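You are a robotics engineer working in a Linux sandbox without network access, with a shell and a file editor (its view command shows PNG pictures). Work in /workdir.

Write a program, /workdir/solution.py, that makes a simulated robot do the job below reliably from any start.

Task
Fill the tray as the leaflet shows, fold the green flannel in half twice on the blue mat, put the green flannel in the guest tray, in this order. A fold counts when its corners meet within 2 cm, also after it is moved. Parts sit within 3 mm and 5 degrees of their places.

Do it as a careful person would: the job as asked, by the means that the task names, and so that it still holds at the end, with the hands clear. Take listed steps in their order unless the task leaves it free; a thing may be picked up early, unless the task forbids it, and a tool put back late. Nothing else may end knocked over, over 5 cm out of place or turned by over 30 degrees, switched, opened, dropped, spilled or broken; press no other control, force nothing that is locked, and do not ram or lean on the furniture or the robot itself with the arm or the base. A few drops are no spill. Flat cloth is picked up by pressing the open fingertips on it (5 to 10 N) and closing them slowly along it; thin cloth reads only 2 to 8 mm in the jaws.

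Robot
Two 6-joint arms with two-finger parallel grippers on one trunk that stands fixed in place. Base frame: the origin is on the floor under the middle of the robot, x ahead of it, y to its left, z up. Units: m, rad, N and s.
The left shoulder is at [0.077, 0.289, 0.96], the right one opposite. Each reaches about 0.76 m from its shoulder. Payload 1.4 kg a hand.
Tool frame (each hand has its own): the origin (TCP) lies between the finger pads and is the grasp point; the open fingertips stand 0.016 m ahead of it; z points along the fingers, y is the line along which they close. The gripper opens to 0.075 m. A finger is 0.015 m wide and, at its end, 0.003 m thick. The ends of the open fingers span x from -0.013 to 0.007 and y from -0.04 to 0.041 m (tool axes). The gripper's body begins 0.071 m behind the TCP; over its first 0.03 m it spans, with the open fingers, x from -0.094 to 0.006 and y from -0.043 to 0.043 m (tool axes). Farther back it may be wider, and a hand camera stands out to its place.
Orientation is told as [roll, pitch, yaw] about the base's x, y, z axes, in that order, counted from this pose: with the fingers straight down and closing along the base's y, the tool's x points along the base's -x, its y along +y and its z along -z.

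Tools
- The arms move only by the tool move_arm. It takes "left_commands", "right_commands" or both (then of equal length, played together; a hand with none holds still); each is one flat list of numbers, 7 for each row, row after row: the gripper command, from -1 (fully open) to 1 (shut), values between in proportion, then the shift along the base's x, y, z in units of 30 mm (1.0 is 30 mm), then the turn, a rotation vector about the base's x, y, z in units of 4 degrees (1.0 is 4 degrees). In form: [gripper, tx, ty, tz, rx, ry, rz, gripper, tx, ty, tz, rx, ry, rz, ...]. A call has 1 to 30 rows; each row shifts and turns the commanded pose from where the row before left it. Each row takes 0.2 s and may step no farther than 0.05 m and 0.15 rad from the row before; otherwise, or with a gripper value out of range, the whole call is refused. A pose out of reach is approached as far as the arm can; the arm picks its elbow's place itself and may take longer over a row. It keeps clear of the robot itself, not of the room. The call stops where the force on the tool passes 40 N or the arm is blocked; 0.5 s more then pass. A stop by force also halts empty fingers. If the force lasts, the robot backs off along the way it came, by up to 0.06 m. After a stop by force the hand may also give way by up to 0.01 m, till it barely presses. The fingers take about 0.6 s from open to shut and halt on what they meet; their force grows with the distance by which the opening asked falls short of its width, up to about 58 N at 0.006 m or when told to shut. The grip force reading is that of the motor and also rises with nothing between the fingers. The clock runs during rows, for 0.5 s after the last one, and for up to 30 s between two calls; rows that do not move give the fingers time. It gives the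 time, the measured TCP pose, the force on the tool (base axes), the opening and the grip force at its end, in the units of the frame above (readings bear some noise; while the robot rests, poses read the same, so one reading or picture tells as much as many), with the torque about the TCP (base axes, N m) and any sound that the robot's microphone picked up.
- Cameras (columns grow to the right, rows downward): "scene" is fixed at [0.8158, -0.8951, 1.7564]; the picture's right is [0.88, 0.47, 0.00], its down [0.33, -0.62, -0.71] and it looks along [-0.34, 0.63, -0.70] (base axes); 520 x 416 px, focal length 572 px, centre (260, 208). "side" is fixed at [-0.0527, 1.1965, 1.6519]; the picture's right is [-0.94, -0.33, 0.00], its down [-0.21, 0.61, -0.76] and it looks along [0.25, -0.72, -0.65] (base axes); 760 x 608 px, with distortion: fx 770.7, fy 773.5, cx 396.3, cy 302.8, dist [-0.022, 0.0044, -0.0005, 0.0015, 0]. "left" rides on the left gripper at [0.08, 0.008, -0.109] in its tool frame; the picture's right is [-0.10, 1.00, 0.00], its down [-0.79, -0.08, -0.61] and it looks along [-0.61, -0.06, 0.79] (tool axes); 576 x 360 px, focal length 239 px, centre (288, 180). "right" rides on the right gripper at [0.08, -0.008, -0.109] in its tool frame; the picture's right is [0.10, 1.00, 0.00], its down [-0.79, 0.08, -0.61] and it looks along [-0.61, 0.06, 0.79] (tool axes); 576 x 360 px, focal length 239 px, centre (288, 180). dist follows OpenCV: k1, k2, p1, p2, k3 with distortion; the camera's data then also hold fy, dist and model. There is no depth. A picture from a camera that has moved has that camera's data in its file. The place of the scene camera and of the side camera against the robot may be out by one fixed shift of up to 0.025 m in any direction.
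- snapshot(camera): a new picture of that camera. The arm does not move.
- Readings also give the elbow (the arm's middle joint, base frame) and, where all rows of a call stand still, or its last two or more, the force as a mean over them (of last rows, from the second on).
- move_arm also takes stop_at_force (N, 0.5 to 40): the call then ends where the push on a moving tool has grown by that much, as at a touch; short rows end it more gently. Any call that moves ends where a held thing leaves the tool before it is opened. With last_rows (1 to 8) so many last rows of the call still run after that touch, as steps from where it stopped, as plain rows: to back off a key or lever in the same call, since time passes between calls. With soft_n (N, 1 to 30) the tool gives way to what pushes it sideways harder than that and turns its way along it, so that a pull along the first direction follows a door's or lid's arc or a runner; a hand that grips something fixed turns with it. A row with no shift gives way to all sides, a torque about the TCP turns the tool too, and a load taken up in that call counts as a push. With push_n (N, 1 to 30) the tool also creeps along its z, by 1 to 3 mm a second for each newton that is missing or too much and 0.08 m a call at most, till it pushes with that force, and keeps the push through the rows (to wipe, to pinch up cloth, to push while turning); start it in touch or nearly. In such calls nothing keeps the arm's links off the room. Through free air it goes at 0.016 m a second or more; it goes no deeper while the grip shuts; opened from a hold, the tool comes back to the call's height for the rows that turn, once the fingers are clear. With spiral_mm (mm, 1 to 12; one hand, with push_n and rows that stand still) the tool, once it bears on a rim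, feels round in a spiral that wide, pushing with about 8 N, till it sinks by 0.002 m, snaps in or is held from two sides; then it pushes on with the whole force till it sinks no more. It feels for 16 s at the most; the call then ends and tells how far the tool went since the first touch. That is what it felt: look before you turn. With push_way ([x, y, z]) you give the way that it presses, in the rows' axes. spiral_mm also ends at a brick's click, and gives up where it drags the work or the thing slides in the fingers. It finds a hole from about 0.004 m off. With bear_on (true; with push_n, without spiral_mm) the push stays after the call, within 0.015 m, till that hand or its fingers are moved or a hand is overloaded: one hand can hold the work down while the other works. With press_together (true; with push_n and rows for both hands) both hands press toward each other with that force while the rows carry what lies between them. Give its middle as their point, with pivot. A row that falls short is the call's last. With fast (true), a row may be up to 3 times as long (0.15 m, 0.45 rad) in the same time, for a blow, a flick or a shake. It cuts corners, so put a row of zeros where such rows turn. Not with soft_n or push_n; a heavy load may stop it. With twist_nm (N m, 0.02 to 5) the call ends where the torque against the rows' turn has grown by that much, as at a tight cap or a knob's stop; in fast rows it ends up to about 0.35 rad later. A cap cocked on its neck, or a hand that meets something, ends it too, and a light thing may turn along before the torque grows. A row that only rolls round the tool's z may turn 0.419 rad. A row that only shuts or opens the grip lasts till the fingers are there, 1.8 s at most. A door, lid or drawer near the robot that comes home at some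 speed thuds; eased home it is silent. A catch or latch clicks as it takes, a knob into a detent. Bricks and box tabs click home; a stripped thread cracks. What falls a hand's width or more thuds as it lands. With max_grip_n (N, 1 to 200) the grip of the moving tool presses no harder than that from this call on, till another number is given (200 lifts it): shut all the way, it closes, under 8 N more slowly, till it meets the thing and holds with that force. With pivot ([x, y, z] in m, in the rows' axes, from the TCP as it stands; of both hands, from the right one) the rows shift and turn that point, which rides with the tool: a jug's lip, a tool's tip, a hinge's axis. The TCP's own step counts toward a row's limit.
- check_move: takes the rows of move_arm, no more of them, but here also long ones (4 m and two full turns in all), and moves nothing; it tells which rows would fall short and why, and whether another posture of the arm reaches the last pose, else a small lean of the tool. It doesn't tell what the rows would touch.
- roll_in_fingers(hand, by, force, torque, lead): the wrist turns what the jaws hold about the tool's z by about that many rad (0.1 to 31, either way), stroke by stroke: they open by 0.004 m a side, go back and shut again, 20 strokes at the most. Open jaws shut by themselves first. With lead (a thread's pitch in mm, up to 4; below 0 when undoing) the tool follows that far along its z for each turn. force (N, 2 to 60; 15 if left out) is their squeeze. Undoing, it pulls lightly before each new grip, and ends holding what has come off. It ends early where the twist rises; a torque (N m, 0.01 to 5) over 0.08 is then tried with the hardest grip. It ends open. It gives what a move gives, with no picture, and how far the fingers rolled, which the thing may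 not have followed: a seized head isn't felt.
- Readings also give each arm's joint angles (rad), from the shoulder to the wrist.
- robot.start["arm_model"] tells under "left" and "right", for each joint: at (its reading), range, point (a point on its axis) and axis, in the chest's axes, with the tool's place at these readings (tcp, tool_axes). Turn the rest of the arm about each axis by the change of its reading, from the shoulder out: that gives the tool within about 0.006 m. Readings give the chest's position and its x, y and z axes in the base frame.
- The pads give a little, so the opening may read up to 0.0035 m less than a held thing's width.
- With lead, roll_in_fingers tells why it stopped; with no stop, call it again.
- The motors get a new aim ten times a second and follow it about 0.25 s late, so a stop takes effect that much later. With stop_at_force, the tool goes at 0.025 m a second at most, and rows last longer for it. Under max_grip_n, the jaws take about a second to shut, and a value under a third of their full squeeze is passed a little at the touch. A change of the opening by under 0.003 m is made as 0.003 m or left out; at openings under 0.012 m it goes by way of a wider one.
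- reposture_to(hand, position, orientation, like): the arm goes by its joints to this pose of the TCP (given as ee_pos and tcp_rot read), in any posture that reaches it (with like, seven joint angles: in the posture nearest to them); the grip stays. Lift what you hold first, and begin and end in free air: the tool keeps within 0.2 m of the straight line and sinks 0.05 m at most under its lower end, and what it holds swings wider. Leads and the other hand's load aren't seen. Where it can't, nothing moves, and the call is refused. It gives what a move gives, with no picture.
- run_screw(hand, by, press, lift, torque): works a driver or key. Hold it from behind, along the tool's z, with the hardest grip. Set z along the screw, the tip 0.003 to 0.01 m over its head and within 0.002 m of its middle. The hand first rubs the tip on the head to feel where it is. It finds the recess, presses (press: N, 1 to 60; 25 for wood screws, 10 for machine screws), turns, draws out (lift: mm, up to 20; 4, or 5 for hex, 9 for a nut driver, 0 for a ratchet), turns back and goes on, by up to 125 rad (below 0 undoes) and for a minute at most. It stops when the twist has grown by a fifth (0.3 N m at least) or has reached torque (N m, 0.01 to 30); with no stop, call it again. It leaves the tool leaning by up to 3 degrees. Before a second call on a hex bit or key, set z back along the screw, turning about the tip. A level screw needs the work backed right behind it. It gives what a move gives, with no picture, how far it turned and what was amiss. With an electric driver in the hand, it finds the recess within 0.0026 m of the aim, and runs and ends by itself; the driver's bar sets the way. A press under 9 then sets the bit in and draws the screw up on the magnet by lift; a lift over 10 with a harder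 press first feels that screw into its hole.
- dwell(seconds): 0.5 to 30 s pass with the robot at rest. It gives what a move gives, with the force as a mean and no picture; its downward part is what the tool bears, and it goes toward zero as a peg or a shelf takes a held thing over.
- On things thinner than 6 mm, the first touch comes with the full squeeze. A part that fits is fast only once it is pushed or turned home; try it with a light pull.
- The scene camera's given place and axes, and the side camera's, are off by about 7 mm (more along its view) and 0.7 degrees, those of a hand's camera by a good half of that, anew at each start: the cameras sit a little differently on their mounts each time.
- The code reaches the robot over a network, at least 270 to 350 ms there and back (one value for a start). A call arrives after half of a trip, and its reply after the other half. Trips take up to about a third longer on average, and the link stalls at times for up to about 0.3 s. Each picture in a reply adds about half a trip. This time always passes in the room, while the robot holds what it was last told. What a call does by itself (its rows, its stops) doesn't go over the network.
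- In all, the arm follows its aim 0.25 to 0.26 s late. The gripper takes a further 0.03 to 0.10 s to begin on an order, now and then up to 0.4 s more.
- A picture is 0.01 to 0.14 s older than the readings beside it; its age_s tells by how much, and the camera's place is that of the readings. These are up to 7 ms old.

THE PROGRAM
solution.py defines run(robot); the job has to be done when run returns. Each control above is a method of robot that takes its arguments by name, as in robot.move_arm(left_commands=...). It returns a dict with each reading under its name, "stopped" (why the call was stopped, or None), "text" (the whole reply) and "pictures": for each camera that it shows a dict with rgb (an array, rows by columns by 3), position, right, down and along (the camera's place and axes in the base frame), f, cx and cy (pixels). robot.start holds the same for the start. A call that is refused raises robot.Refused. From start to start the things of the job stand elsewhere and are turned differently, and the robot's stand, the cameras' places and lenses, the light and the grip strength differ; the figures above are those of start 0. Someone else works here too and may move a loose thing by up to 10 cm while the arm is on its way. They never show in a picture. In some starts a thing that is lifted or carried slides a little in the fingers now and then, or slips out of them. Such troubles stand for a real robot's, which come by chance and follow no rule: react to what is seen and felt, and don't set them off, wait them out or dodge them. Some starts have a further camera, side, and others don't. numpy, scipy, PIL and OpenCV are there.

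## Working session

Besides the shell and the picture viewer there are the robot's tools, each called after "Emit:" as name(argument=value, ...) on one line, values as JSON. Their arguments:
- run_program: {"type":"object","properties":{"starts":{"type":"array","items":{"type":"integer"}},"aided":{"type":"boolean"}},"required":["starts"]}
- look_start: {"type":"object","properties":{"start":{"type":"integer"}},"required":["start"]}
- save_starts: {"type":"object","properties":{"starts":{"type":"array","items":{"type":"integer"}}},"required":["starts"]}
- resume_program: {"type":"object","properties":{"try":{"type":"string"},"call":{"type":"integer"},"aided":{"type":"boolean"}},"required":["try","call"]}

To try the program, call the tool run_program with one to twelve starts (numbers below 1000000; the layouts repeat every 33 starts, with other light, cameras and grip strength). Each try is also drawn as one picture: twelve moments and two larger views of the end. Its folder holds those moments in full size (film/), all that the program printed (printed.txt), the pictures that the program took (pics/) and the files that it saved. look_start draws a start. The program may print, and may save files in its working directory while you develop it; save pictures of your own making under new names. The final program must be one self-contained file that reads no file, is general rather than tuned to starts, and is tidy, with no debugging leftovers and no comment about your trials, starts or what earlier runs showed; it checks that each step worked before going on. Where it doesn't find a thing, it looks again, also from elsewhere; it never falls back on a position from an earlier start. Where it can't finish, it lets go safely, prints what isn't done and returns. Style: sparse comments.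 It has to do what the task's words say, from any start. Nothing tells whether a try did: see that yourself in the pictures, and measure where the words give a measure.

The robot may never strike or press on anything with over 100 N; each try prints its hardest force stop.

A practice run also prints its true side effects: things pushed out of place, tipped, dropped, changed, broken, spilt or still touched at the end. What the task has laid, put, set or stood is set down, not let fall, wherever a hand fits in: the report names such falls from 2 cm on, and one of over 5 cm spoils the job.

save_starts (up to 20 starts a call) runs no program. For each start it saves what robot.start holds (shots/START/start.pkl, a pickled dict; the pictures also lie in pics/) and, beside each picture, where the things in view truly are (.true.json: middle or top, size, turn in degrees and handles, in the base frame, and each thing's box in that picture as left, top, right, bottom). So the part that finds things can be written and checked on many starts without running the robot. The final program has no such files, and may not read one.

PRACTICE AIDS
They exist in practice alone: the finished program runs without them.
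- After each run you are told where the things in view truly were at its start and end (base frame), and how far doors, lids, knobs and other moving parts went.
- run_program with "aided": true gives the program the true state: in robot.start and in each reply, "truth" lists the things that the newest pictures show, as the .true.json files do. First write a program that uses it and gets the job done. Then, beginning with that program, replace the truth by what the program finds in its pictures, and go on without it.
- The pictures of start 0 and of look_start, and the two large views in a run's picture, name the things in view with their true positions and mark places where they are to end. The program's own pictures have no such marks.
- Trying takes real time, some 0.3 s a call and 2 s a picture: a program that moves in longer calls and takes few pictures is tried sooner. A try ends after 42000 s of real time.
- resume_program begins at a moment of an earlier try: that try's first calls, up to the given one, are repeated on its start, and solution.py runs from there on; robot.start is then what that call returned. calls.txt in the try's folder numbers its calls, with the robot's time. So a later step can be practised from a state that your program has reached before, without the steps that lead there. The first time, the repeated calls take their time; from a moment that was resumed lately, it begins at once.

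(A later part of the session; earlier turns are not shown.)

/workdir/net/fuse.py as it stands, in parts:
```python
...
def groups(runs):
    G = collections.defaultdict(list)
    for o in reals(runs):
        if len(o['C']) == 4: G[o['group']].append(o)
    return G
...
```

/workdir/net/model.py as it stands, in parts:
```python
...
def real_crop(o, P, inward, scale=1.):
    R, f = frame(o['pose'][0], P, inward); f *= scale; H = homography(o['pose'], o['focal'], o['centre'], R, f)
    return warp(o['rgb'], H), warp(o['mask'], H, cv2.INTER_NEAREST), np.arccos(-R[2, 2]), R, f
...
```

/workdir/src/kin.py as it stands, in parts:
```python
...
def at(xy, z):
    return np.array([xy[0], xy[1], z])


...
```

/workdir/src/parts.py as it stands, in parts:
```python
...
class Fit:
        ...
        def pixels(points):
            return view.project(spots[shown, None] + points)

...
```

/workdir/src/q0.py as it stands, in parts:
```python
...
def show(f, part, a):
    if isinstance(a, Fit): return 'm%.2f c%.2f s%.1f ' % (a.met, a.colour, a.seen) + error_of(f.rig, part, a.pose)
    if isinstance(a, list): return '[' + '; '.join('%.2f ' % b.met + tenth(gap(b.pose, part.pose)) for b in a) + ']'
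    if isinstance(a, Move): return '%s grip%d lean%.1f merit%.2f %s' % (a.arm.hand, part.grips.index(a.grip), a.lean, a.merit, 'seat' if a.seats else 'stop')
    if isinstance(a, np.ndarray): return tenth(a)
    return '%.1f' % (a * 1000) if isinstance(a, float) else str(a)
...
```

```bash
cd /workdir; cat src/judge.py net/common.py net/chk.py net/train.py tools/d1.py; ls /tmp/*.pkl /tmp/syn* 2>/dev/null
```

```text
# ---------------------------------------------------------------- seeing the corners of the layers

CROP, CROP_PIXEL = 96, 0.0011
NET_SHAPES = [(144, 12), (108, 12), (48, 24), (216, 24), (216, 24), (96, 32)] + [(288, 32)] * 4 + [(32, 96), (216, 24), (216, 24), (24, 16)]
# How high the corners lie, bottom layer first, and how much that varies.
LAYER_HEIGHTS = {1: ([0.004, 0.009, 0.009, 0.009], 0.004), 2: ([0.004, 0.009, 0.022, 0.03], [0.004, 0.008, 0.016, 0.016])}


def net_layers():
    data = lzma.decompress(base64.b85decode(''.join(NET_WEIGHTS.split())))
    for rows, columns in NET_SHAPES:
        scale, bias = np.frombuffer(data, np.float16, 2 * columns).reshape(2, -1).astype(np.float32)
        yield np.frombuffer(data, np.int8, rows * columns, 4 * columns).reshape(rows, -1) * scale, bias
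        data = data[(rows + 4) * columns:]


def corner_heat(features):
    """A small convolutional network: for each layer, the chance that its corner lies in each cell of 2 by 2 pixels."""
    layers = net_layers()

    def convolve(x, least=0.0):
        weights, bias = next(layers)
        x, size = np.maximum(x, least), len(x)
        if len(weights) > x.shape[2]:
            padded = np.pad(x, ((1, 1), (1, 1), (0, 0)))
            x = np.dstack([padded[i:i + size, j:j + size] for i in range(3) for j in range(3)])
        return x @ weights + bias

    def refine(x):
        return x + convolve(convolve(x))

    def halve(x):
        return np.dstack([x[i::2, j::2] for i in range(2) for j in range(2)])

    def double(x):
        return x.reshape(len(x), len(x), 2, 2, -1).swapaxes(1, 2).reshape(2 * len(x), 2 * len(x), -1)

    fine = refine(convolve(halve(convolve(convolve(halve(features), -np.inf)))))
    coarse = refine(refine(convolve(halve(fine))))
    return softmax(double(convolve(refine(fine + double(convolve(coarse))))), axis=(0, 1))


def corner_evidence(view, target, inward, points):
    """The log chance of each layer's corner at these points, from an upright crop of the view around the target."""
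    eye, middle = view.pose[0], (CROP - 1) / 2
    z = unit(target - eye)
    x = unit(cross(z, UP + 0.3 * at(inward, 0)))
    axes = np.array([x, cross(z, x)])
    uv = view.project(target + (np.dstack(np.meshgrid(np.arange(CROP), np.arange(CROP))) - middle) @ axes * CROP_PIXEL)
    logs, seen = np.log(sample(view.rgb, uv) + np.float32(10)), view.sees(uv, 0)
    green = logs[..., 1]
    features = np.dstack([2 * (green - green[seen].sum() / max(seen.sum(), 1)), 3 * (green[..., None] - logs[..., ::2]),
                          np.full_like(green, np.arccos(-z[2]) + 0.3)]) * seen[..., None]
    heat = (corner_heat(features) + corner_heat(features[:, ::-1])[:, ::-1]) / 2
    pixels = (points - eye) @ axes.T / ((points - eye) @ z)[..., None] * norm(target - eye) / CROP_PIXEL + middle
    return sample(np.log(heat + 1e-5).astype(np.float32), (pixels - 0.5) / 2)


def layer_corners(views, corner, inward, floor, folds):
    """Many draws of where the corners of the layers lie, by what the views show together."""
    target = at(corner + 0.008 * inward, floor + 0.014)
    spots, heights = target[:2] + np.mgrid[-0.042:0.043:0.0015, -0.042:0.043:0.0015].reshape(2, -1).T, np.arange(0.002, 0.064, 0.003)
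    points = np.stack(np.broadcast_arrays(spots[:, :1], spots[:, 1:], floor + heights), -1)
    usual, spread = LAYER_HEIGHTS[folds]
    logs = 0.6 * sum(corner_evidence(view, target, inward, points) for view in views)
    chances = softmax(logs - 0.5 * np.minimum(((heights[:, None] - usual) / spread) ** 2, 12), axis=(0, 1)).sum(1)
    dice = np.random.default_rng(0)
    return np.stack([dice.choice(spots, 1500, p=p) for p in chances.T], 1)
import sys; sys.path[:0]=['/workdir/tools']
from env import *
use('kin','cam','world')
SIZE, PIXEL = 96, 0.0011
def frame(eye, target, inward):
    """virtual camera looking at the target: axes and focal length"""
    z = unit(target - eye); x = unit(cross(z, UP + 0.3 * at(inward, 0)))
    return np.column_stack([x, cross(z, x), z]), norm(target - eye) / PIXEL
def homography(pose, focal, centre, R, f):
    K = np.array([[focal[0], 0, centre[0]], [0, focal[1], centre[1]], [0, 0, 1]]); c = (SIZE - 1) / 2
    return K @ pose[1].T @ R @ np.linalg.inv([[f, 0, c], [0, f, c], [0, 0, 1]])
def warp(im, H, flags=cv2.INTER_LINEAR): return cv2.warpPerspective(im, H, (SIZE, SIZE), flags=flags | cv2.WARP_INVERSE_MAP)
def pixels(P, eye, R, f):
    c = (P - eye) @ R; return c[..., :2] / c[..., 2:] * f + (SIZE - 1) / 2
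def reals(runs):
    out = []
    for r in runs: out += pickle.load(open(f'/workdir/net/real_{r}.pkl', 'rb'))
    for o in out:
        o['rgb'] = cv2.imdecode(o['png'], 1); o['mask'] = cv2.imdecode(o['free'], 0)
        left = o['tag'] == 'BAY' or (o['tag'] == 'F1' and o['camera'] == 'left')
        o['inward'] = np.array([1, -1 if left else 1]) / 2 ** .5
        o['floor'] = TABLE + 0.008 * (o['tag'] == 'BAY')
    return out
COLS = ((255,0,0),(255,255,0),(0,255,255),(255,0,255))
def show(ims, uvs, cols, out, k=2.6, labels=None):
    T = []
    for im, uv in zip(ims, uvs):
        im = cv2.resize(im, None, fx=k, fy=k, interpolation=cv2.INTER_CUBIC)
        for u, c in zip(uv, COLS):
            if np.isfinite(u).all(): cv2.circle(im, tuple(np.round((np.clip(u,-99,300) + .5) * k - .5).astype(int)), 2, c, -1)
        T.append(im)
    sheet(T, cols, out, 1, labels or [''] * len(T))
from common import *
import collections, time
use('kin', 'cam', 'world', 'judge', 'weights')
from fuse import groups, truemax
def view_of(o):
    v = object.__new__(View); v.rgb = o['rgb']; v.free = o['mask']; v.pose = o['pose']; v.focal = o['focal']; v.centre = o['centre']; return v
rng = np.random.default_rng(0); rows = []; t0 = time.time()
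for key, g in groups(sys.argv[1].split(',')).items():
    o = g[0]; S = layer_corners(list(map(view_of, g)), np.median(o['C'], 0)[:2] + rng.standard_normal(2) * .004, o['inward'], o['floor'], 2)
    m = norm(S[:, :, None] - S[:, None]).max((1, 2)); rows.append((truemax(o['C']) * 1e3, np.median(m) * 1e3, (m < .02).mean()))
t, e, pr = np.array(rows).T; near = t < 32
print('n', len(t), 'bias %.1f mad %.1f sd %.1f' % (np.median((e - t)[near]), np.median(np.abs(e - t)[near]), (e - t)[near].std()), ' '.join('%.2f:%d/%d' % (th, (t[pr > th] < 20).sum(), (pr > th).sum()) for th in (.3, .5, .7, .85)), 'of', (t < 20).sum(), '%.2f s each' % ((time.time() - t0) / len(t)))
for o in reals(sys.argv[2].split(',')) if len(sys.argv) > 2 else []:
    S = layer_corners([view_of(o)], o['rough'], o['inward'], o['floor'], 1); print('%.0f/%.0f' % ((o['C'][1] - o['C'][0])[0] * 1e3, np.median(S[:, 3, 0] - S[:, 0, 0]) * 1e3), end=' ')
from model import *
import time, argparse
cv2.setNumThreads(1)
ap = argparse.ArgumentParser()
for k, v in dict(name='a', steps=20000, cfg='16,32,48,1,2,1', real=0., runs='045,046,047', init='', lr=.01, hold='', batch=32, teach='').items(): ap.add_argument('--' + k, type=type(v), default=v)
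A = ap.parse_args(); rng = np.random.default_rng()
R = reals(A.runs.split(',')); held = lambda o: A.hold == 'all' or (A.hold and o['start'] % 3 == int(A.hold))
train, test = [o for o in R if not held(o)], [o for o in R if held(o)] or R[::3]
train += [o for o in train if len(o['C']) == 4]
def degrade(im, strong):
    im = im.astype(F); s = rng.uniform(.25, 1.25) if strong else rng.uniform(-.8, .8)
    if s > .3: im = cv2.GaussianBlur(im, (0, 0), s)
    if rng.random() < .5: im = im + F(rng.uniform(0, 1.0 if strong else .5)) * (im - cv2.GaussianBlur(im, (0, 0), rng.uniform(.7, 1.5)))
    if strong:
        g = im[..., 1:2]; im = g + cv2.GaussianBlur(im - g, (0, 0), rng.uniform(.3, 1.3))
    a, b = rng.integers(0, 400, 2); im = im + NOISE[rng.integers(2), a:a + SIZE, b:b + SIZE] * F(rng.uniform(0, 4 if strong else 2))
    im = np.clip(im * np.exp(rng.standard_normal(3) * .03 + rng.standard_normal() * .1).astype(F), 0, 255)
    return 170 * (im / 170) ** F(np.exp(rng.standard_normal() * .13))
NOISE = rng.standard_normal((2, 512, 512, 3)).astype(F) * .6 + rng.standard_normal((2, 512, 512, 1)).astype(F) * .8; NOISE[1] = cv2.GaussianBlur(NOISE[1], (0, 0), .7) * 2
def holes(mask, p):
    if rng.random() < .3 * p:
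        t = np.array([rng.uniform(0, 96), rng.uniform(-5, 42)]); a = -np.pi / 2 + rng.uniform(-.8, .8)
        cv2.fillConvexPoly(mask, np.int32([t + [-2, 0], t + [2, 0], t + 120 * np.array([np.cos(a + .3), np.sin(a + .3)]), t + 120 * np.array([np.cos(a - .3), np.sin(a - .3)])]), 0)
    if rng.random() < .25 * p:
        a = rng.uniform(-.5, np.pi + .5); n = np.array([np.cos(a), np.sin(a)]); t = 48 + n * rng.uniform(25, 55); e = np.array([-n[1], n[0]]) * 200
        cv2.fillConvexPoly(mask, np.int32([t + e, t - e, t - e + 200 * n, t + e + 200 * n]), 0)
    return mask
def real_sample(o, aug):
    j = rng.standard_normal(2) * rng.choice([.005, .01]) * aug; inward = rz(rng.standard_normal() * .15 * aug)[:2, :2] @ o['inward']
    P = at(np.median(o['C'], 0)[:2] + .008 * inward + j, o['floor'] + .014)
    im, mask, tilt, Rm, f = real_crop(o, P, inward, np.exp(rng.standard_normal() * .05 * aug)); uv = pixels(labels(o), o['pose'][0], Rm, f)
    return (features(degrade(im, 0), holes(mask, .5), tilt + rng.standard_normal() * .04) if aug else features(im, mask, tilt)), uv
def synth():
    while True:
        for p in rng.permutation(glob.glob('syn_*.npz')):
            try: D = np.load(p); im, uv, tilt = D['im'], D['uv'], D['tilt']
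            except Exception: continue
            for i in rng.permutation(len(im)): yield features(degrade(im[i], 1), holes(np.ones((SIZE, SIZE), np.uint8), 1), tilt[i]), uv[i]
S = synth(); CELL = np.arange(48) * 2 + .5
def targets(uv):
    ok = np.isfinite(uv[..., 0]); u = np.clip(np.nan_to_num(uv), 0, 95)
    gx, gy = (np.exp(-.5 * ((CELL - u[..., k, None]) / 1.15) ** 2) for k in (0, 1))
    return (gy[..., :, None] * gx[..., None, :] / (gx.sum(-1) * gy.sum(-1))[..., None, None] * ok[..., None, None]).astype(F), ok
def evaluate(net):
    E = []; NL = []
    for a in range(0, len(test), 8):
        x, uv = map(np.array, zip(*[real_sample(o, 0) for o in test[a:a + 8]])); lp = logsoft(net(x)); T, ok = targets(uv); p = np.exp(lp)
        e = norm(np.stack([p.sum(2) @ CELL, p.sum(3) @ CELL], -1) - uv); four = ok.all(1); E.append(e[four]); NL.append(-(T * lp).sum((2, 3))[four])
    return 'real nll %s med %s' % (np.vstack(NL).mean(0).round(2), np.median(np.vstack(E), 0).round(1))
net = loadnet(A.init) if A.init else Net(*map(int, A.cfg.split(','))); print('params', sum(c.W.size for c in net.all))
for c in net.all: c.m = np.zeros_like(c.W); c.v = np.zeros_like(c.W); c.mb = np.zeros_like(c.b); c.vb = np.zeros_like(c.b)
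def ortho_(G):
    X = G.T / (np.linalg.norm(G) + 1e-9) if G.shape[0] > G.shape[1] else G / (np.linalg.norm(G) + 1e-9)
    for _ in range(5): M = X @ X.T; X = 3.4445 * X + (-4.775 * M + 2.0315 * M @ M) @ X
    return X.T if G.shape[0] > G.shape[1] else X
t0 = time.time(); run = []
for step in range(1, A.steps + 1):
    for c in net.all: c.gW = np.zeros_like(c.W); c.gb = np.zeros_like(c.b)
    for _ in range(A.batch // 4):
        B = []
        for _ in range(4):
            x, uv = real_sample(train[rng.integers(len(train))], 1) if rng.random() < A.real else next(S)
            if rng.random() < .5: x, uv = x[:, ::-1], np.c_[95 - uv[:, 0], uv[:, 1]]
            B.append((x, uv))
        x, uv = map(np.array, zip(*B)); lp = logsoft(net(x)); T, ok = targets(uv); run.append(np.where(ok, -(T * lp).sum((2, 3)), np.nan))
        net.back(np.ascontiguousarray(((np.exp(lp) * ok[..., None, None] - T) / F(A.batch)).transpose(0, 2, 3, 1), F))
    lr = A.lr * min(1, step / 100) * min(1, 1.4 * (1 - step / A.steps) + .01)
    for c in net.all:
        c.mb = .9 * c.mb + .1 * c.gb; c.vb = .99 * c.vb + .01 * c.gb ** 2; c.b -= F(lr * .2) * c.mb / (np.sqrt(c.vb / (1 - .99 ** step)) + 1e-8)
        c.m = F(.93) * c.m + c.gW
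        if c is net.head:
            c.v = .99 * c.v + .01 * c.gW ** 2; c.W -= F(lr * .2 * .07) * c.m / (np.sqrt(c.v / (1 - .99 ** step)) + 1e-8)
        else:
            G = (c.gW + F(.93) * c.m).reshape(-1, c.W.shape[2]); c.W *= F(1 - lr * .015); c.W -= (F(lr * max(1, G.shape[1] / G.shape[0]) ** .5) * ortho_(G)).reshape(c.W.shape)
    if step % max(A.steps // 30, 50) == 0 or step == A.steps:
        print(step, '%.0fs' % (time.time() - t0), np.nanmean(np.vstack(run), 0).round(2), evaluate(net), flush=True); run = []; net.save(A.name + '.pkl')
# collect real peeks -> ../net/real_RUN.pkl (rgb, camera, true corners in layer order)
from c1 import *
import re, os
for run in sys.argv[1].split(','):
    out=[]
    for d in sorted(glob.glob(f'/workdir/runs/{run}_start*')):
        s=int(d.split('start')[1]); want={}
        for g,l in enumerate(re.findall(r'peek (\w+) (.*?) ids ([\d ]+)',open(d+'/say.txt').read())):
            for n in l[1].split():
                if n!='None': want[int(n)]=(l[0],[int(i) for i in l[2].split()],g)
        if not want: continue
        for v in views(d.split('/')[-1],want):
            tag,ids,g=want[v.n]
            if not any(t['name']=='green flannel' for t in v.truth): continue
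            C=tcorners(v,s%33 if s>39 else s)
            out.append(dict(run=run,start=s,n=v.n,tag=tag,group=f'{run}:{s}:{g}',ids=ids,all=C,C=C[ids],png=v.png,pose=v.pose,focal=v.focal,centre=v.centre,camera=v.camera,free=cv2.imencode('.png',v.free)[1],cast=v.cast,world=v.world))
    pickle.dump(out,open(f'../net/real_{run}.pkl','wb')); print(run,len(out),len({o['group'] for o in out}),[sum(o['tag']==t for o in out) for t in ('F1','F2','BAY')])
/tmp/rig_0.pkl
```

```bash
cd /workdir; for s in 142 149 157; do echo == $s; grep -n -B3 -A3 "STOP" runs/051_start$s/say.txt | grep -i -B3 -A3 "40" | sed -E 's/\| T .* open [0-9.]+//' | cut -c1-200 | head -40; done; grep -h STOP runs/051_start*/say.txt | sed -E 's/^\[[0-9]+ [0-9]+s\] //; s/[-0-9.]+/N/g; s/\{.*//' | sort | uniq -c | sort -rn | cut -c1-220 | head
```

```text
== 142
43-[91 167s] gripped orange bottle m0.60 c0.96 s0.7 err(-0,-1,1)
44-[93 169s] held orange bottle m0.73 c0.96 s0.8 err(-1,-0,1) tilt1/1 [0.73 (0.0,-0.3,0.1|-0.2,-0.0,-0.0); 0.74 (0.1,-0.3,0.1|-0.3,-0.1,-0.0); 0.76 (0.4,-0.4,-0.3|-0.4,0.4,0.0)]
45:[94 172s] STOP stopped in row 7 (right hand): the held thing left the tool; the commanded pose is now the measured one [] {'right': array([ 0.58 , -0.165,  0.829])}
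46-[95 172s] held orange bottle m0.10 c0.29 s0.5 err(20,53,50) tilt1/0 [0.10 (-0.0,0.0,-0.0|-0.0,-0.0,0.0); 0.10 (0.2,0.1,-0.0|0.1,-0.2,0.0); 0.10 (0.4,0.1,-0.3|0.1,-0.4,0.0); 0.40 (33.0,10.8,10.4|10.
47-[98 179s] trouble orange bottle the orange bottle has slipped out of the fingers
48-[103 192s] tray green bottle 0.9931506849315068 (-0.4,-0.1,1.2)
--
387-[887 1864s] peek F2 880 882 884 886 ids 1 0 2 3
388-[887 1864s] state F2 ((336,192),(498,201),(485,361),(328,354)) [1 0 2 3] 
389-[887 1864s] STATE F2 P0.00 est 26 ((20,-5),(-2,9),(-5,-2)) true 26 ((22,-6),(0,8),(-3,-3)) z(6,6,28,11) quad ((-64,-123),(98,-114),(85,47),(-72,39)) v 4 tray (0,0)-90.0
390:[891 1872s] STOP stopped in row 4 (left hand): the force on the tool passed its limit at 40 N (the readings are from after the stop); the commanded pose is now the measured one [] {'left': array([
391-[894 1876s] packet taken 12  | l 1 (-32,-13,8) w12.5
392-[897 1882s] over bay  | l 1 (-29,-16,5) w12.3
393-[915 1933s] peek F2 908 910 912 914 ids 1 0 2 3
== 149
305-[503 936s] review soap m0.76 c0.99 s2.5 err(-0,-1,1)-1 (0.3,-1.3,1.2|-0.0,0.0,1.1)
306-[503 936s] review lid m0.81 c0.99 s3.0 err(-1,0,1) (0.0,0.2,-0.2|-0.0,-0.0,15.0)
307-[510 948s] SURVEY None 233 
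308:[514 965s] STOP stopped in row 9 (left hand): the held thing left the tool; the commanded pose is now the measured one [] {'left': array([0.403, 0.484, 0.75 ])}
309-[517 967s] picked (77,280) False  | l 3 (-20,16,14) w2.7
310-[524 987s] kite 363 (-37,67) False False  | l 3 (31,-26,-17) w2.7
311-[531 1013s] kite 358 (1,23) False False  | l 3 (59,-34,3) w2.7
--
330-[656 1366s] peek F2 649 651 653 655 ids 3 0 2 1
331-[656 1366s] state F2 ((316,233),(475,238),(481,393),(322,397)) [3 0 2 1] 
332-[656 1366s] STATE F2 P0.74 est 19 ((0,0),(8,15),(2,8)) true 17 ((-9,-5),(0,10),(-7,2)) z(3,7,27,20) quad ((-93,-111),(66,-105),(72,49),(-87,54)) v 4 tray (0,0)-90.0
333:[660 1374s] STOP stopped in row 4 (left hand): the force on the tool passed its limit at 40 N (the readings are from after the stop); the commanded pose is now the measured one [] {'left': array([
334-[663 1378s] packet taken 12  | l 3 (-21,-35,-3) w11.8
335-[666 1384s] over bay  | l 1 (-14,-30,20) w11.4
336-[684 1434s] peek F2 677 679 681 683 ids 3 0 2 1
== 157
398-[1111 2593s] peek F2 1104 1106 1108 1110 ids 0 3 1 2
399-[1111 2593s] state F2 ((305,168),(461,154),(477,317),(319,331)) [0 3 1 2] 
400-[1111 2593s] STATE F2 P1.00 est 13 ((-3,-2),(3,9),(6,-3)) true 11 ((-8,-2),(-2,7),(1,-3)) z(3,7,30,19) quad ((-125,-102),(31,-116),(48,47),(-110,61)) v 4 tray (0,-0)-90.0
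401:[1114 2600s] STOP stopped in row 5 (left hand): the force on the tool passed its limit at 40 N (the readings are from after the stop); the commanded pose is now the measured one [] {}
402-[1117 2604s] packet taken 12  | l 0 (-27,-28,-9) w11.9
403-[1121 2618s] over bay  | l 0 (-24,15,-18) w11.1
404-[1136 2649s] peek BAY 1130 1132 1134 1136 ids 0 3 1 2
      7 STOP stopped in row N (left hand): the held thing left the tool; the commanded pose is now the measured one [] 
      3 STOP stopped in row N (right hand): the held thing left the tool; the commanded pose is now the measured one [] 
      3 STOP stopped in row N (left hand): the force on the tool passed its limit at N N (the readings are from after the stop); the commanded pose is now the measured one [] 
```

```bash
cd /workdir; sed -n 886,896p runs/051_start142/calls.txt | cut -c1-300; sed -n 1111,1119p runs/051_start157/calls.txt | cut -c1-300; grep -h "STOP" runs/051_start*/say.txt | grep "40 N" | cut -c150-300; cat net/model.py net/fuse.py; cat net/go1.sh; head -c 300 net/gen1.log
```

```text
886 1857.4 s snapshot
887 1863.9 s move_arm
888 1867.1 s move_arm
889 1868.9 s move_arm
890 1870.9 s move_arm
891 1872.4 s move_arm
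892 1874.7 s move_arm
893 1876.3 s move_arm
894 1876.6 s snapshot
895 1879.8 s move_arm
896 1882.2 s move_arm
1111 2592.6 s move_arm
1112 2595.9 s move_arm
1113 2597.8 s move_arm
1114 2599.6 s move_arm
1115 2603.0 s move_arm
1116 2604.5 s move_arm
1117 2604.8 s snapshot
1118 2608.1 s move_arm
1119 2612.8 s move_arm
ose is now the measured one [] {'left': array([0.367, 0.237, 0.75 ])}
ose is now the measured one [] {'left': array([0.351, 0.279, 0.749])}
pose is now the measured one [] {}
from common import *
from scipy.linalg.blas import sgemm
F = np.float32
def fold(x): n, h, w, c = x.shape; return x.reshape(n, h // 2, 2, w // 2, 2, c).transpose(0, 1, 3, 2, 4, 5).reshape(n, h // 2, w // 2, 4 * c)
def unfold(x): n, h, w, c = x.shape; return x.reshape(n, h, w, 2, 2, c // 4).transpose(0, 1, 3, 2, 4, 5).reshape(n, 2 * h, 2 * w, c // 4)
def padded(x, relu=False):
    n, h, w, c = x.shape; m = n * (h + 1) * (w + 1); buf = np.zeros((m + 2 * (w + 2), c), F)
    view = buf[w + 2:w + 2 + m].reshape(n, h + 1, w + 1, c)[:, :h, :w]
    if relu: np.maximum(x, 0, out=view)
    else: view[...] = x
    return buf, m
def offs(w): return [w + 2 + i * (w + 1) + j for i in (-1, 0, 1) for j in (-1, 0, 1)]
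def taps(buf, m, w, Ws, out):
    for a in range(0, m, 1024):
        b = min(m, a + 1024); o = out[a:b].T
        for k, W in zip(offs(w), Ws): sgemm(1., W.T, buf[k + a:k + b].T, 1., o, overwrite_c=1)
    return out
class Conv:
    def __init__(s, rng, k, ci, co, gain=1., relu=True):
        s.k, s.relu = k, relu; s.W = (rng.standard_normal((k * k, ci, co)) * gain * (2 / (k * k * ci)) ** .5).astype(F); s.b = np.zeros(co, F)
    def __call__(s, x):
        n, h, w, c = x.shape; s.x = x
        if s.k == 1:
            s.a = (np.maximum(x, 0) if s.relu else x).reshape(-1, c); return (s.a @ s.W[0] + s.b).reshape(n, h, w, -1)
        s.a, m = padded(x, s.relu); out = np.empty((m, len(s.b)), F); out[:] = s.b
        return taps(s.a, m, w, s.W, out).reshape(n, h + 1, w + 1, -1)[:, :h, :w]
    def back(s, g, need=True):
        n, h, w, c = s.x.shape
        if s.k == 1:
            g = g.reshape(-1, g.shape[-1]); s.gW += (s.a.T @ g)[None]; s.gb += np.ones(len(g), F) @ g; d = (g @ s.W[0].T).reshape(s.x.shape)
        else:
            gb, m = padded(g); G = gb[w + 2:w + 2 + m]; s.gb += np.ones(m, F) @ G
            for t, k in enumerate(offs(w)): s.gW[t] += s.a[k:k + m].T @ G
            if not need: return None
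            d = taps(gb, m, w, np.ascontiguousarray(s.W[::-1].transpose(0, 2, 1)), np.zeros((m, c), F)).reshape(n, h + 1, w + 1, c)[:, :h, :w]
        return d * (s.x > 0) if s.relu else d
class Net:
    def __init__(s, A=16, B=32, C=48, nb=1, nc=2, nd=1, seed=0):
        r = np.random.default_rng(seed); s.cfg = A, B, C, nb, nc, nd
        def blocks(n, c): return [(Conv(r, 3, c, c), Conv(r, 3, c, c, .2)) for _ in range(n)]
        s.a1, s.a2, s.b0 = Conv(r, 3, 16, A, relu=False), Conv(r, 3, A, A), Conv(r, 1, 4 * A, B); s.bs = blocks(nb, B)
        s.c0 = Conv(r, 1, 4 * B, C); s.cs = blocks(nc, C); s.up = Conv(r, 1, C, 4 * B, .5); s.ds = blocks(nd, B); s.head = Conv(r, 1, B, 16, .1)
        s.all = [s.a1, s.a2, s.b0, *sum(s.bs, ()), s.c0, *sum(s.cs, ()), s.up, *sum(s.ds, ()), s.head]
    def __call__(s, x):
        def res(x, bl):
            for p, q in bl: x = x + q(p(x))
            return x
        b = res(s.b0(fold(s.a2(s.a1(fold(x))))), s.bs)
        return unfold(s.head(res(b + unfold(s.up(res(s.c0(fold(b)), s.cs))), s.ds)))
    def back(s, g):
        def res(g, bl):
            for p, q in bl[::-1]: g = g + p.back(q.back(g))
            return g
        g = res(s.head.back(fold(g)), s.ds)
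        g = g + unfold(s.c0.back(res(s.up.back(fold(g)), s.cs)))
        s.a1.back(s.a2.back(unfold(s.b0.back(res(g, s.bs)))), False)
    def save(s, path): pickle.dump((s.cfg, [(c.W, c.b) for c in s.all]), open(path, 'wb'))
def loadnet(path):
    cfg, P = pickle.load(open(path, 'rb')); n = Net(*cfg)
    for c, (W, b) in zip(n.all, P): c.W, c.b = W.astype(F), b.astype(F)
    return n
def features(im, mask, tilt):
    L = np.log(im.astype(F) + 10); g = L[..., 1]; m = mask.astype(F)
    return np.dstack([2 * (g - (g * m).sum() / max(m.sum(), 1)), 3 * (g - L[..., 0]), 3 * (g - L[..., 2]), np.full_like(g, tilt + .3)]) * m[..., None]
def logsoft(o):
    o = np.ascontiguousarray(o.transpose(0, 3, 1, 2)); o = o - o.max((2, 3), keepdims=True); return o - np.log(np.exp(o).sum((2, 3), keepdims=True))
def real_crop(o, P, inward, scale=1.):
    R, f = frame(o['pose'][0], P, inward); f *= scale; H = homography(o['pose'], o['focal'], o['centre'], R, f)
    return warp(o['rgb'], H), warp(o['mask'], H, cv2.INTER_NEAREST), np.arccos(-R[2, 2]), R, f
def labels(o):
    C = o['C']; return C[[0, 1, 3, 2]] if len(C) == 4 else np.array([C[0], [np.nan] * 3, [np.nan] * 3, C[1]])
from model import *
import collections
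from scipy import ndimage
cv2.setNumThreads(1)
def groups(runs):
    G = collections.defaultdict(list)
    for o in reals(runs):
        if len(o['C']) == 4: G[o['group']].append(o)
    return G
def heat(net, g, P, flip=True, scale=1.):
    out = []
    for o in g:
        im, mask, tilt, R, f = real_crop(o, P, o['inward'], scale); x = features(im, mask, tilt)
        lp = logsoft(net(np.array([x, x[:, ::-1]])))
        out.append((.5 * (np.exp(lp[0]) + np.exp(lp[1][..., ::-1])), o['pose'][0], R, f, mask.mean()))
    return out
def truemax(C): return norm(C[:, None, :2] - C[:, :2]).max()
if __name__ == '__main__':
    name = sys.argv[1]; G = groups(sys.argv[2].split(',')); rng = np.random.default_rng(0); res = {}
    nets = {k: loadnet(name.replace('#', str(k)) + '.pkl') for k in range(3)}
    for key, g in G.items():
        o = g[0]; P = at(np.median(o['C'], 0)[:2] + .008 * o['inward'] + rng.standard_normal(2) * .004, o['floor'] + .014)
        res[key] = dict(P=P, C=labels(o), floor=o['floor'], inward=o['inward'], tag=o['tag'], maps=heat(nets[o['start'] % 3], g, P))
    pickle.dump(res, open(f'heat_{name}.pkl', 'wb')); print(len(res), collections.Counter(len(r['maps']) for r in res.values()))
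while pgrep -f synth.py >/dev/null; do sleep 10; done
export OPENBLAS_NUM_THREADS=1 OMP_NUM_THREADS=1
nice python train.py --name a --steps 50000 --hold all > a.log 2>&1 &
nice python train.py --name s --steps 70000 --cfg 12,24,32,1,2,1 --hold all > s.log 2>&1 &
for i in $(seq 200); do free -m | sed -n 2p; sleep 60; done > mem.log
wait
0 78.86793327331543
1 189.28714179992676
2 268.56944966316223
3 351.70845127105713
4 433.9125325679779
5 518.6503071784973
6 600.8712632656097
7 684.2144532203674
8 763.2188823223114
9 844.9910154342651
10 924.9675526618958
11 1024.7187316417694
12 1119.5440499782562
13 1215.796318769455
14 1297.947
```

```bash
cd /workdir; cat net/synth.py; cat tools/c1.py tools/d2.py; cd tools; python d1.py 051; python d2.py 051; ls -la ../net/real*
```

```text
from common import *
import time
cv2.setNumThreads(1)
U1 = np.array([0,5,10,16,22,28,35,42,50,58,68,80,95,112,132,155.]); N = len(U1)
GU, GV = np.meshgrid(U1, U1, indexing='ij')
I = np.arange(N * N).reshape(N, N)
FACE = np.vstack([np.stack([I[:-1,:-1], I[1:,:-1], I[1:,1:]], -1).reshape(-1,3), np.stack([I[:-1,:-1], I[1:,1:], I[:-1,1:]], -1).reshape(-1,3)])
S2 = 2 * SIZE
def raster(uv, depth, tris, size):
    """index of the nearest triangle per pixel, by painting far to near"""
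    P = uv[tris]
    ok = (P.max(1) > 0).all(1) & (P.min(1) < size).all(1) & (np.abs(P).max((1, 2)) < 3000)
    ids = np.flatnonzero(ok); ids = ids[np.argsort(-depth[tris[ids]].mean(1))]
    im = np.full((size, size), -1, np.int32); Q = np.round(P * 16).astype(np.int32); fill = cv2.fillConvexPoly
    for k in ids.tolist(): fill(im, Q[k], k, 8, 4)
    return im
def planes(uv, values, tris):
    A = np.concatenate([uv[tris], np.ones((len(tris), 3, 1))], 2)
    bad = np.abs(np.linalg.det(A)) < 0.3; A[bad] = np.eye(3)
    V = values[tris]; C = np.linalg.solve(A, V); C[bad] = 0; C[bad, 2] = V[bad].mean(1)
    return C.astype(np.float32), V.min(1).astype(np.float32), V.max(1).astype(np.float32)
def smooth(rng, n, cells, size=None):
    return cv2.resize(rng.standard_normal((cells, cells)).astype(np.float32), size or (n, n), interpolation=cv2.INTER_CUBIC)
def curl(P, rng, way, deep, r, most, sign):
    d = deep - (GU * way[0] + GV * way[1]); d0 = np.maximum(d, 0); phi = np.minimum(d0 / r, most); rest = d0 - r * phi
    P[..., :2] += ((d0 - r * np.sin(phi) - rest * np.cos(most)))[..., None] * way
    h = r * (1 - np.cos(phi)) + rest * np.sin(most)
    P[..., 2] += h if sign > 0 else h.max() * np.exp(-(np.maximum(-d - deep, 0) / 35) ** 2) - h
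def layers(rng, count):
    """midsurfaces in mm, bottom to top"""
    sd = rng.choice([4, 6, 8, 11, 16], p=[.2, .3, .25, .15, .1]); diag = np.array([1, -1]) / 2 ** .5
    def off(k=1): return rng.standard_normal(2) * sd * .7 * k + diag * rng.standard_normal() * sd * .7 * k
    o = [np.zeros(2), off()]
    if count == 4:
        b = off() + [0, rng.uniform(0, 9)]; o += [b + off(.8) + np.array([rng.uniform(-2, 10), -rng.uniform(0, 20)]), b]
    if rng.random() < .07: o[rng.integers(count)] += rng.standard_normal(2) * 28
    if count == 2 and rng.random() < .5: o[1] += [rng.uniform(0, 18), 0]
    gx = np.arange(-80, 200, 4.); floor = np.zeros((len(gx), len(gx)), np.float32); out = []
    wavy = rng.choice([.25, .6, 1.]); hem = rng.random() < .22; hemway = np.eye(2)[rng.integers(2)] if rng.random() < .7 else unit(rng.random(2) + .1)
    hemargs = rng.uniform(28, 60), rng.uniform(18, 45), rng.uniform(.3, 1.2); first_hem = rng.choice([count - 1, count - 2, count - 2, count - 2, max(count - 3, 0)])
    for k in range(count):
        P = np.stack([GU, GV, 0 * GU], -1)
        for a in (0, 1):
            P[..., a] += np.interp(GV if a == 0 else GU, np.arange(0, 160, 31), np.r_[0, rng.standard_normal(5) * 1.6 * wavy * (1 + (k > 0))]) * np.exp(-(GU if a == 0 else GV) / 80)
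        P[..., :2] = cv2.blur(P[..., :2] - np.stack([GU, GV], -1), (3, 3)) + np.stack([GU, GV], -1)
        gap = np.abs(smooth(rng, N, 5)) * rng.uniform(0, 1.2) * (k > 0) + 0 * GU
        for _ in range(rng.poisson(wavy * (.25, 1. if count == 2 else .6, 1.8, 1.4)[k])):
            a = rng.integers(2); s, t = (GU, GV) if a else (GV, GU)
            c = rng.uniform(15, 140) if rng.random() < .8 else rng.uniform(-10, 15); h = min(rng.exponential(8) + 2, 26) * (.6 if c < 15 else 1)
            bump = h * np.exp(-((s - c - t * rng.uniform(-.5, .5)) / rng.uniform(16, 34)) ** 2) * np.exp(-(t / rng.uniform(50, 200)) ** 2)
            gap = np.maximum(gap, bump) + .3 * np.minimum(gap, bump)
        if k >= 2: gap += rng.uniform(0, 1) ** 3 * 9 + rng.uniform(0, 14) * np.clip((GV - 60) / 80, 0, 1) ** 2
        if k in (1, 3): gap += rng.uniform(0, 14) * np.clip((GU - 70) / 70, 0, 1) ** 2
        th = -(o[k] @ diag) / 220 * -1 + rng.standard_normal() * .035
        R = rz(th); flat = P @ R.T + [*o[k], 0]
        def under(Q): return cv2.remap(floor, ((Q[..., 1] + 80) / 4).astype('f'), ((Q[..., 0] + 80) / 4).astype('f'), cv2.INTER_LINEAR, borderMode=cv2.BORDER_REPLICATE)
        curled = False
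        if hem and k >= first_hem:
            curl(P, rng, hemway, hemargs[0] + rng.uniform(-6, 6), hemargs[1], hemargs[2] * rng.uniform(.8, 1.1), 1); curled = True
            P[..., :2] -= (P[0, 0, :2] * rng.uniform(.6, 1))
        elif rng.random() < .035:
            way = np.eye(2)[rng.integers(2)] if rng.random() < .3 else unit(np.array([1, 1.]) + rng.uniform(-.4, .4, 2))
            curl(P, rng, way, rng.uniform(24, 45), rng.uniform(4.5, 9), rng.uniform(1.5, np.pi), rng.choice([-1, 1]))
        P = P @ R.T + [*o[k], 0]
        base = under(P) + 3 - rng.uniform(0, 1.) * (k > 0)
        if curled: P[..., 2] = np.maximum(base, P[..., 2] + 3 + 6 * k) + gap * .6
        else: P[..., 2] += base + gap
        P[..., 2] = np.maximum(P[..., 2], 3); out.append(P)
        uv = (P.reshape(-1, 3)[:, [1, 0]] + 80) / 4; z = P.reshape(-1, 3)[:, 2] + 3
        im = raster(uv, -z, FACE, len(gx)); top = np.where(im >= 0, z[FACE].mean(1)[im], 0).astype(np.float32)
        floor = np.maximum(floor, top); slope = rng.uniform(.08, .65) * 4; f = floor.copy()
        for _ in range(9): f = np.maximum(f, cv2.dilate(f, np.ones((3, 3))) - slope)
        f = cv2.GaussianBlur(f, (0, 0), 1.6); floor = np.maximum(f, cv2.GaussianBlur(floor, (0, 0), .8)); 
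    return out
THICK = [3.]
def solid(P, rng):
    du, dv = np.gradient(P, U1, axis=0), np.gradient(P, U1, axis=1); n = unit(np.cross(du, dv)); t = THICK[0]
    V, Nn, T = [(P + t * n).reshape(-1, 3), (P - t * n).reshape(-1, 3)], [n.reshape(-1, 3), -n.reshape(-1, 3)], [FACE, FACE[:, ::-1] + N * N]; base = 2 * N * N
    for p, m, side, flip in ((P[:, 0], n[:, 0], -unit(dv[:, 0]), 0), (P[0], n[0], -unit(du[0]), 1), (P[:, -1], n[:, -1], unit(dv[:, -1]), 1), (P[-1], n[-1], unit(du[-1]), 0)):
        V += [p + t * m, p - t * m]; Nn += [unit(side + .15 * m), side]; a = base + np.arange(N - 1)
        F = np.vstack([np.c_[a, a + N, a + N + 1], np.c_[a, a + N + 1, a + 1]]); T.append(F[:, ::-1] if flip else F); base += 2 * N
    return np.vstack(V), np.vstack(Nn), np.vstack(T)
def box(lo, hi):
    V, Nn, T = [], [], []
    for a in range(3):
        for s in (0, 1):
            b, c = (a + 1) % 3, (a + 2) % 3; nb, nc = (max(1, int((hi[i] - lo[i]) / 30)) for i in (b, c))
            g = np.zeros((nb + 1, nc + 1, 3)); g[..., a] = (lo, hi)[s][a]; g[..., b] = np.linspace(lo[b], hi[b], nb + 1)[:, None]; g[..., c] = np.linspace(lo[c], hi[c], nc + 1)
            J = np.arange(g.size // 3).reshape(nb + 1, nc + 1) + sum(map(len, V))
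            F = np.vstack([np.stack([J[:-1,:-1], J[1:,:-1], J[1:,1:]], -1).reshape(-1,3), np.stack([J[:-1,:-1], J[1:,1:], J[:-1,1:]], -1).reshape(-1,3)])
            V.append(g.reshape(-1, 3)); Nn.append(np.tile(np.eye(3)[a] * (2 * s - 1), (g.size // 3, 1))); T.append(F if s else F[:, ::-1])
    return np.vstack(V), np.vstack(Nn), np.vstack(T)
def draw(things, project, size, depth, normal=None, who=None):
    for k, (V, Nn, T) in enumerate(things):
        uv, d = project(V); a, b = uv[T[:, 1]] - uv[T[:, 0]], uv[T[:, 2]] - uv[T[:, 0]]
        T = T[(a[:, 0] * b[:, 1] - a[:, 1] * b[:, 0] < 0) & (d[T].min(1) > 20)]
        if not len(T): continue
        im = raster(uv, d, T, size); y, x = np.nonzero(im >= 0); t = im[y, x]
        C, lo, hi = planes(uv, np.c_[d, Nn] if normal is not None else d[:, None], T); xf, yf = x.astype('f'), y.astype('f')
        z = np.clip(C[t, 0, 0] * xf + C[t, 1, 0] * yf + C[t, 2, 0], lo[t, 0], hi[t, 0]); near = z < depth[y, x]
        y, x, t = y[near], x[near], t[near]; depth[y, x] = z[near]
        if normal is not None:
            c = C[t]; normal[y, x] = np.clip(c[:, 0, 1:] * xf[near, None] + c[:, 1, 1:] * yf[near, None] + c[:, 2, 1:], lo[t, 1:], hi[t, 1:]); who[y, x] = k
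def shadow_map(things, L):
    z = -L; x = unit(np.cross(z, [0, 1, .01])); R = np.column_stack([x, np.cross(z, x), z]); c = np.array([30, 30, 10]); size, step = 150, 1.5
    def project(V): q = (V - c) @ R.astype(V.dtype); return q[..., :2] / step + size / 2, q[..., 2] + 500
    D = np.full((size, size), 1e4, np.float32); draw(things, project, size, D)
    def lit(P, bias):
        uv, d = project(P); return (d - bias < cv2.remap(D, uv.astype('f'), None, cv2.INTER_NEAREST, borderValue=1e4)).astype('f')
    return lit
GRID = np.stack(np.meshgrid(np.arange(S2), np.arange(S2)), -1).astype('f')
def scene(rng, views=3):
    count = 4 if rng.random() < .88 else 2
    THICK[0] = rng.uniform(2.1, 3.1); Ls = layers(rng, count); things = [solid(P, rng) for P in Ls]; C = np.array([P[0, 0] for P in Ls])
    bay = rng.random() < .42; lo = np.min([P[..., :2].reshape(-1, 2).min(0) for P in Ls], 0)
    wood = np.array([205, 155, 100.]) * np.exp(rng.standard_normal(3) * .05); mat = np.array([88, 110, 150.]) * np.exp(rng.standard_normal(3) * .07) * rng.uniform(.8, 1.15)
    traycol = np.array([200, 150, 92.]) * np.exp(rng.standard_normal(3) * .05) * rng.uniform(.75, 1.1); green = np.array([165, 208, 158.]) * np.exp(rng.standard_normal(3) * .025)
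    Rw = rz(rng.standard_normal() * .09); w = lo - rng.uniform(2, 42, 2)
    if bay:
        for a, b in (((w[0] - 8, w[1] - 8, -8), (w[0], 210, 20)), ((w[0], w[1] - 8, -8), (210, w[1], 20))):
            V, Nn, T = box(a, b); things.append((V @ Rw.T, Nn @ Rw.T, T))
    else: w = lo - rng.uniform(2, 110, 2)
    az = rng.uniform(-np.pi, np.pi); tl = rng.uniform(.05, .85); L = np.array([np.sin(tl) * np.cos(az), np.sin(tl) * np.sin(az), np.cos(tl)])
    az = rng.uniform(-np.pi, np.pi); tl = rng.uniform(.3, 1.3); L2 = np.array([np.sin(tl) * np.cos(az), np.sin(tl) * np.sin(az), np.cos(tl)])
    lit, sky = shadow_map(things, L), shadow_map(things, unit(np.array([0, 0, 1.]) + rng.standard_normal(3) * .08))
    amb, sun, fill, head = rng.uniform(.16, .4), rng.uniform(.15, .6), rng.uniform(0, .3), rng.uniform(0, .22); skyk = rng.uniform(.1, .35)
    cast = np.exp(rng.standard_normal(3) * [.05, .0, .07]); aok, aos = rng.uniform(.15, .7), rng.uniform(5, 16); occ = rng.uniform(0, .7)
    out = []
    for _ in range(views):
        inward = rz(rng.standard_normal() * .12)[:2, :2] @ np.array([1, 1]) / 2 ** .5
        target = at(np.median(C, 0)[:2] + 8 * inward + rng.standard_normal(2) * rng.choice([5, 10]), 14)
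        tilt = rng.uniform(.05, .4) if rng.random() < .25 else rng.uniform(.45, 1.15); az = np.pi / 4 + rng.uniform(-1.1, 1.1); dist = rng.uniform(155, 265)
        eye = target - dist * np.array([np.sin(tilt) * np.cos(az), np.sin(tilt) * np.sin(az), -np.cos(tilt)])
        R, f = frame(eye / 1000, target / 1000, inward); f2 = 2 * f
        def project(V): c = (V - eye) @ R; return c[:, :2] / np.maximum(c[:, 2:], 1) * f2 + (S2 - 1) / 2, c[:, 2]
        rays = (np.dstack([(GRID - (S2 - 1) / 2) / f2, np.ones((S2, S2))]) @ R.T).astype('f')
        depth = (-eye[2] / np.minimum(rays[..., 2], -.02)).astype('f'); normal = np.zeros((S2, S2, 3), 'f'); normal[..., 2] = 1; who = np.full((S2, S2), -1, np.int8)
        draw(things, project, S2, depth, normal, who)
        P = eye.astype('f') + rays * depth[..., None]; q = P[..., :2] @ Rw[:2, :2].astype('f')
        col = np.empty((S2, S2, 3), 'f'); outside = [(q[..., a] < w[a]) for a in (0, 1)]
        grain = 1 + rng.uniform(.02, .1) * cv2.remap(rng.standard_normal((64, 64)).astype('f'), (q * np.float32(rng.permutation([.01, .12])) + 32) % 63, None, cv2.INTER_LINEAR)
        if bay: col[:] = traycol; col[outside[0]] = wood; col[outside[1]] = wood if rng.random() < .7 else mat
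        else: col[:] = mat; col[outside[0] | outside[1]] = wood * 1.1
        col[who >= count] = traycol; cloth = (who >= 0) & (who < count)
        col *= np.where(col[..., 0] > col[..., 2], grain, 1)[..., None]; col[cloth] = green
        tex = cv2.remap(rng.standard_normal((128, 128)).astype('f'), (q * np.float32(rng.uniform(.4, .9)) + 500) % 127, None, cv2.INTER_LINEAR)
        col *= (1 + tex * np.where(cloth, rng.uniform(.005, .035), .012))[..., None]
        Pb = P + normal * 1.2; n = normal
        blot = np.clip(smooth(rng, S2, rng.integers(2, 4)) * rng.uniform(.5, 5) + rng.uniform(0, 3), 0, 1)
        s = cv2.GaussianBlur(lit(Pb, 1.5), (0, 0), rng.uniform(.6, 3.5)); k = cv2.GaussianBlur(sky(P + normal * 2.5, 2), (0, 0), rng.uniform(1.5, 5))
        ao = 0
        for sg in (aos, aos / 3):
            dz = (depth - cv2.GaussianBlur(depth, (0, 0), sg)) if sg < 6 else depth - cv2.resize(cv2.GaussianBlur(depth[::4, ::4], (0, 0), sg / 4), (S2, S2))
            ao = ao + np.clip((dz - .3) / (sg * .45 + 1.5), 0, 1) / 2
        light = (amb + skyk * (n[..., 2] * .5 + .5) ** 2 + fill * np.maximum(n @ L2.astype('f'), 0) * (.5 + .5 * k)) * (1 - occ * (1 - k)) + sun * np.maximum(n @ L.astype('f'), 0) * s * blot + head * np.maximum(-(n @ R[:, 2].astype('f')), 0)
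        light = light * (1 - aok * ao) / (amb + skyk + fill * L2[2] + sun * L[2] + head * .7)
        im = cv2.resize(col * light[..., None] * cast.astype('f'), (SIZE, SIZE), interpolation=cv2.INTER_AREA)
        uv = pixels(C, eye, R, f)
        if count == 2: uv = np.array([uv[0], [np.nan] * 2, [np.nan] * 2, uv[1]])
        out.append((np.clip(im * rng.uniform(.75, 1.1), 0, 255).astype(np.uint8), uv.astype('f'), tilt))
    return out
if __name__ == '__main__':
    rng = np.random.default_rng(int(sys.argv[1])); t = time.time()
    if len(sys.argv) == 2:
        D = [v for _ in range(18) for v in scene(rng, 2)][:35]; print((time.time() - t) / 36)
        show([d[0] for d in D], [d[1][[0, 1, 3, 2]] for d in D], 7, '../v/a.png', 2.5)
    else:
        for part in range(int(sys.argv[2])):
            D = [v for _ in range(1000) for v in scene(rng, 4)]
            np.savez(f'syn_{sys.argv[1]}_{part}.npz', im=np.array([d[0] for d in D]), uv=np.array([d[1] for d in D]), tilt=np.float32([d[2] for d in D])); print(part, time.time() - t, flush=True)
from vw import *
def tcorners(v,s):
    t=[t for t in v.truth if t['name']=='green flannel'][0]; T=truth(s); tray=np.array(T['blue mat']['top'])-[.025,.425,0]
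    w=v.world[0]; return np.array([rz(w[2])@(np.array(c)-at(tray,0))+at(w,0) for c in t['own_corners']])
def crop(v,c,half,size,gain=True):
    u=v.project(c); s=2*half*v.focal[0]/v.local(c)[2]/size
    M=np.array([[s,0,u[0]-s*size/2],[0,s,u[1]-s*size/2]])
    im=cv2.warpAffine(v.rgb,M,(size,size),flags=cv2.WARP_INVERSE_MAP|cv2.INTER_CUBIC)
    if gain: im=np.clip(im*(150/np.percentile(im[...,1],70)),0,255).astype(np.uint8)
    return im,(lambda uv:(uv-M[:,2])/s)
if __name__=='__main__':
    ims=[];lab=[]; half=float(sys.argv[1])
    for a in sys.argv[2:]:
        run,s,ns=a.split(':')
        for v in views(f'{run}_start{s}',[int(n) for n in ns.split(',')]):
            C=tcorners(v,int(s)); near=C[norm(C-v.pose[0])<norm(C-v.pose[0]).min()+.1]; im,f=crop(v,np.median(near,0),half,330)
            for u,col in zip(f(v.project(C)),((255,0,0),(255,255,0),(0,255,255),(255,0,255))): cv2.circle(im,tuple(np.round(u).astype(int)),2,col,-1)
            ims.append(im[::-1,::-1]); lab.append(f'{s}:{v.n}')
    sheet(ims,min(5,len(ims)),'../v/a.png',1,lab)
# the still-corner views (T over B, before the second fold) -> ../net/real_sRUN.pkl
from c1 import *
import re, os
for run in sys.argv[1].split(','):
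    out=[]
    for d in sorted(glob.glob(f'/workdir/runs/{run}_start*')):
        s=int(d.split('start')[1])
        if not os.path.exists(d+'/notes.pkl'): continue
        log=pickle.load(open(d+'/notes.pkl','rb')); ns=[int(n) for n in re.findall(r'\[(\d+) \d+s\] still corner',open(d+'/say.txt').read())]
        idx=[i for i,e in enumerate(log) if e[0]=='still corner']
        if len(ns)!=len(idx) or not ns: continue
        V=[v for v in views(d.split('/')[-1],{n-k for n in ns for k in range(4)}) if v.camera=='right']
        for g,(n,i) in enumerate(zip(ns,idx)):
            held=[e for e in log[:i] if e[0]=='down'][-1]
            T,T2=(norm(held[2]-tip_of(held[3][h][0])).argmin() for h in ('right','left')); ids=[(2*T-T2)%4,T]
            vs=[v for v in V if n-4<v.n<=n and any(t['name']=='green flannel' for t in v.truth)]
            if not vs: continue
            v=vs[-1]; C=tcorners(v,s%33 if s>39 else s); after=next((e[2][ids] for e in log[i:i+4] if e[0]=='state'),None)
            out.append(dict(run=run,start=s,n=v.n,tag='F1',group=f's{run}:{s}:{g}',ids=ids,all=C,C=C[ids],png=v.png,pose=v.pose,focal=v.focal,centre=v.centre,camera=v.camera,free=cv2.imencode('.png',v.free)[1],cast=v.cast,world=v.world,rough=log[i][1][0],after=after))
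    pickle.dump(out,open(f'../net/real_s{run}.pkl','wb')); print(run,len(out))
051 310 78 [0, 182, 128]
051 22
-rw-r--r-- 1 agent agent  5452594 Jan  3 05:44 ../net/real_045.pkl
-rw-r--r-- 1 agent agent 21807769 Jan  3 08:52 ../net/real_048.pkl
-rw-r--r-- 1 agent agent 91174952 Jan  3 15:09 ../net/real_051.pkl
-rw-r--r-- 1 agent agent  4147504 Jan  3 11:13 ../net/real_s047.pkl
-rw-r--r-- 1 agent agent  4024618 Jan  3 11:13 ../net/real_s048.pkl
-rw-r--r-- 1 agent agent  5665201 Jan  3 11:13 ../net/real_s049.pkl
-rw-r--r-- 1 agent agent  6350210 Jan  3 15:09 ../net/real_s051.pkl
```

```bash
cd /workdir/net; ls syn_* 2>/dev/null | head -3; cat > v1.py <<'E'
from model import *
from fuse import groups, truemax
G = groups(sys.argv[1].split(',')); ims=[];uvs=[];lab=[]
for key in sys.argv[2:]:
    g=G[key]; o=g[0]; P = at(np.median(o['C'], 0)[:2] + .008 * o['inward'], o['floor'] + .014)
    for o in (g*2)[:4]:
        im, mask, tilt, R, f = real_crop(o, P, o['inward']); ims.append(np.clip(im*(170/np.percentile(im[...,1],70)),0,255).astype(np.uint8)); uvs.append(pixels(o['C'], o['pose'][0], R, f)); lab.append(key+' %.2f'%tilt)
show(ims,uvs,4,'../v/a.png',3.2,lab)
E
python v1.py 051 051:160:1 051:160:2 051:160:3 051:157:6 051:149:14
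```

```text
(no output)
```

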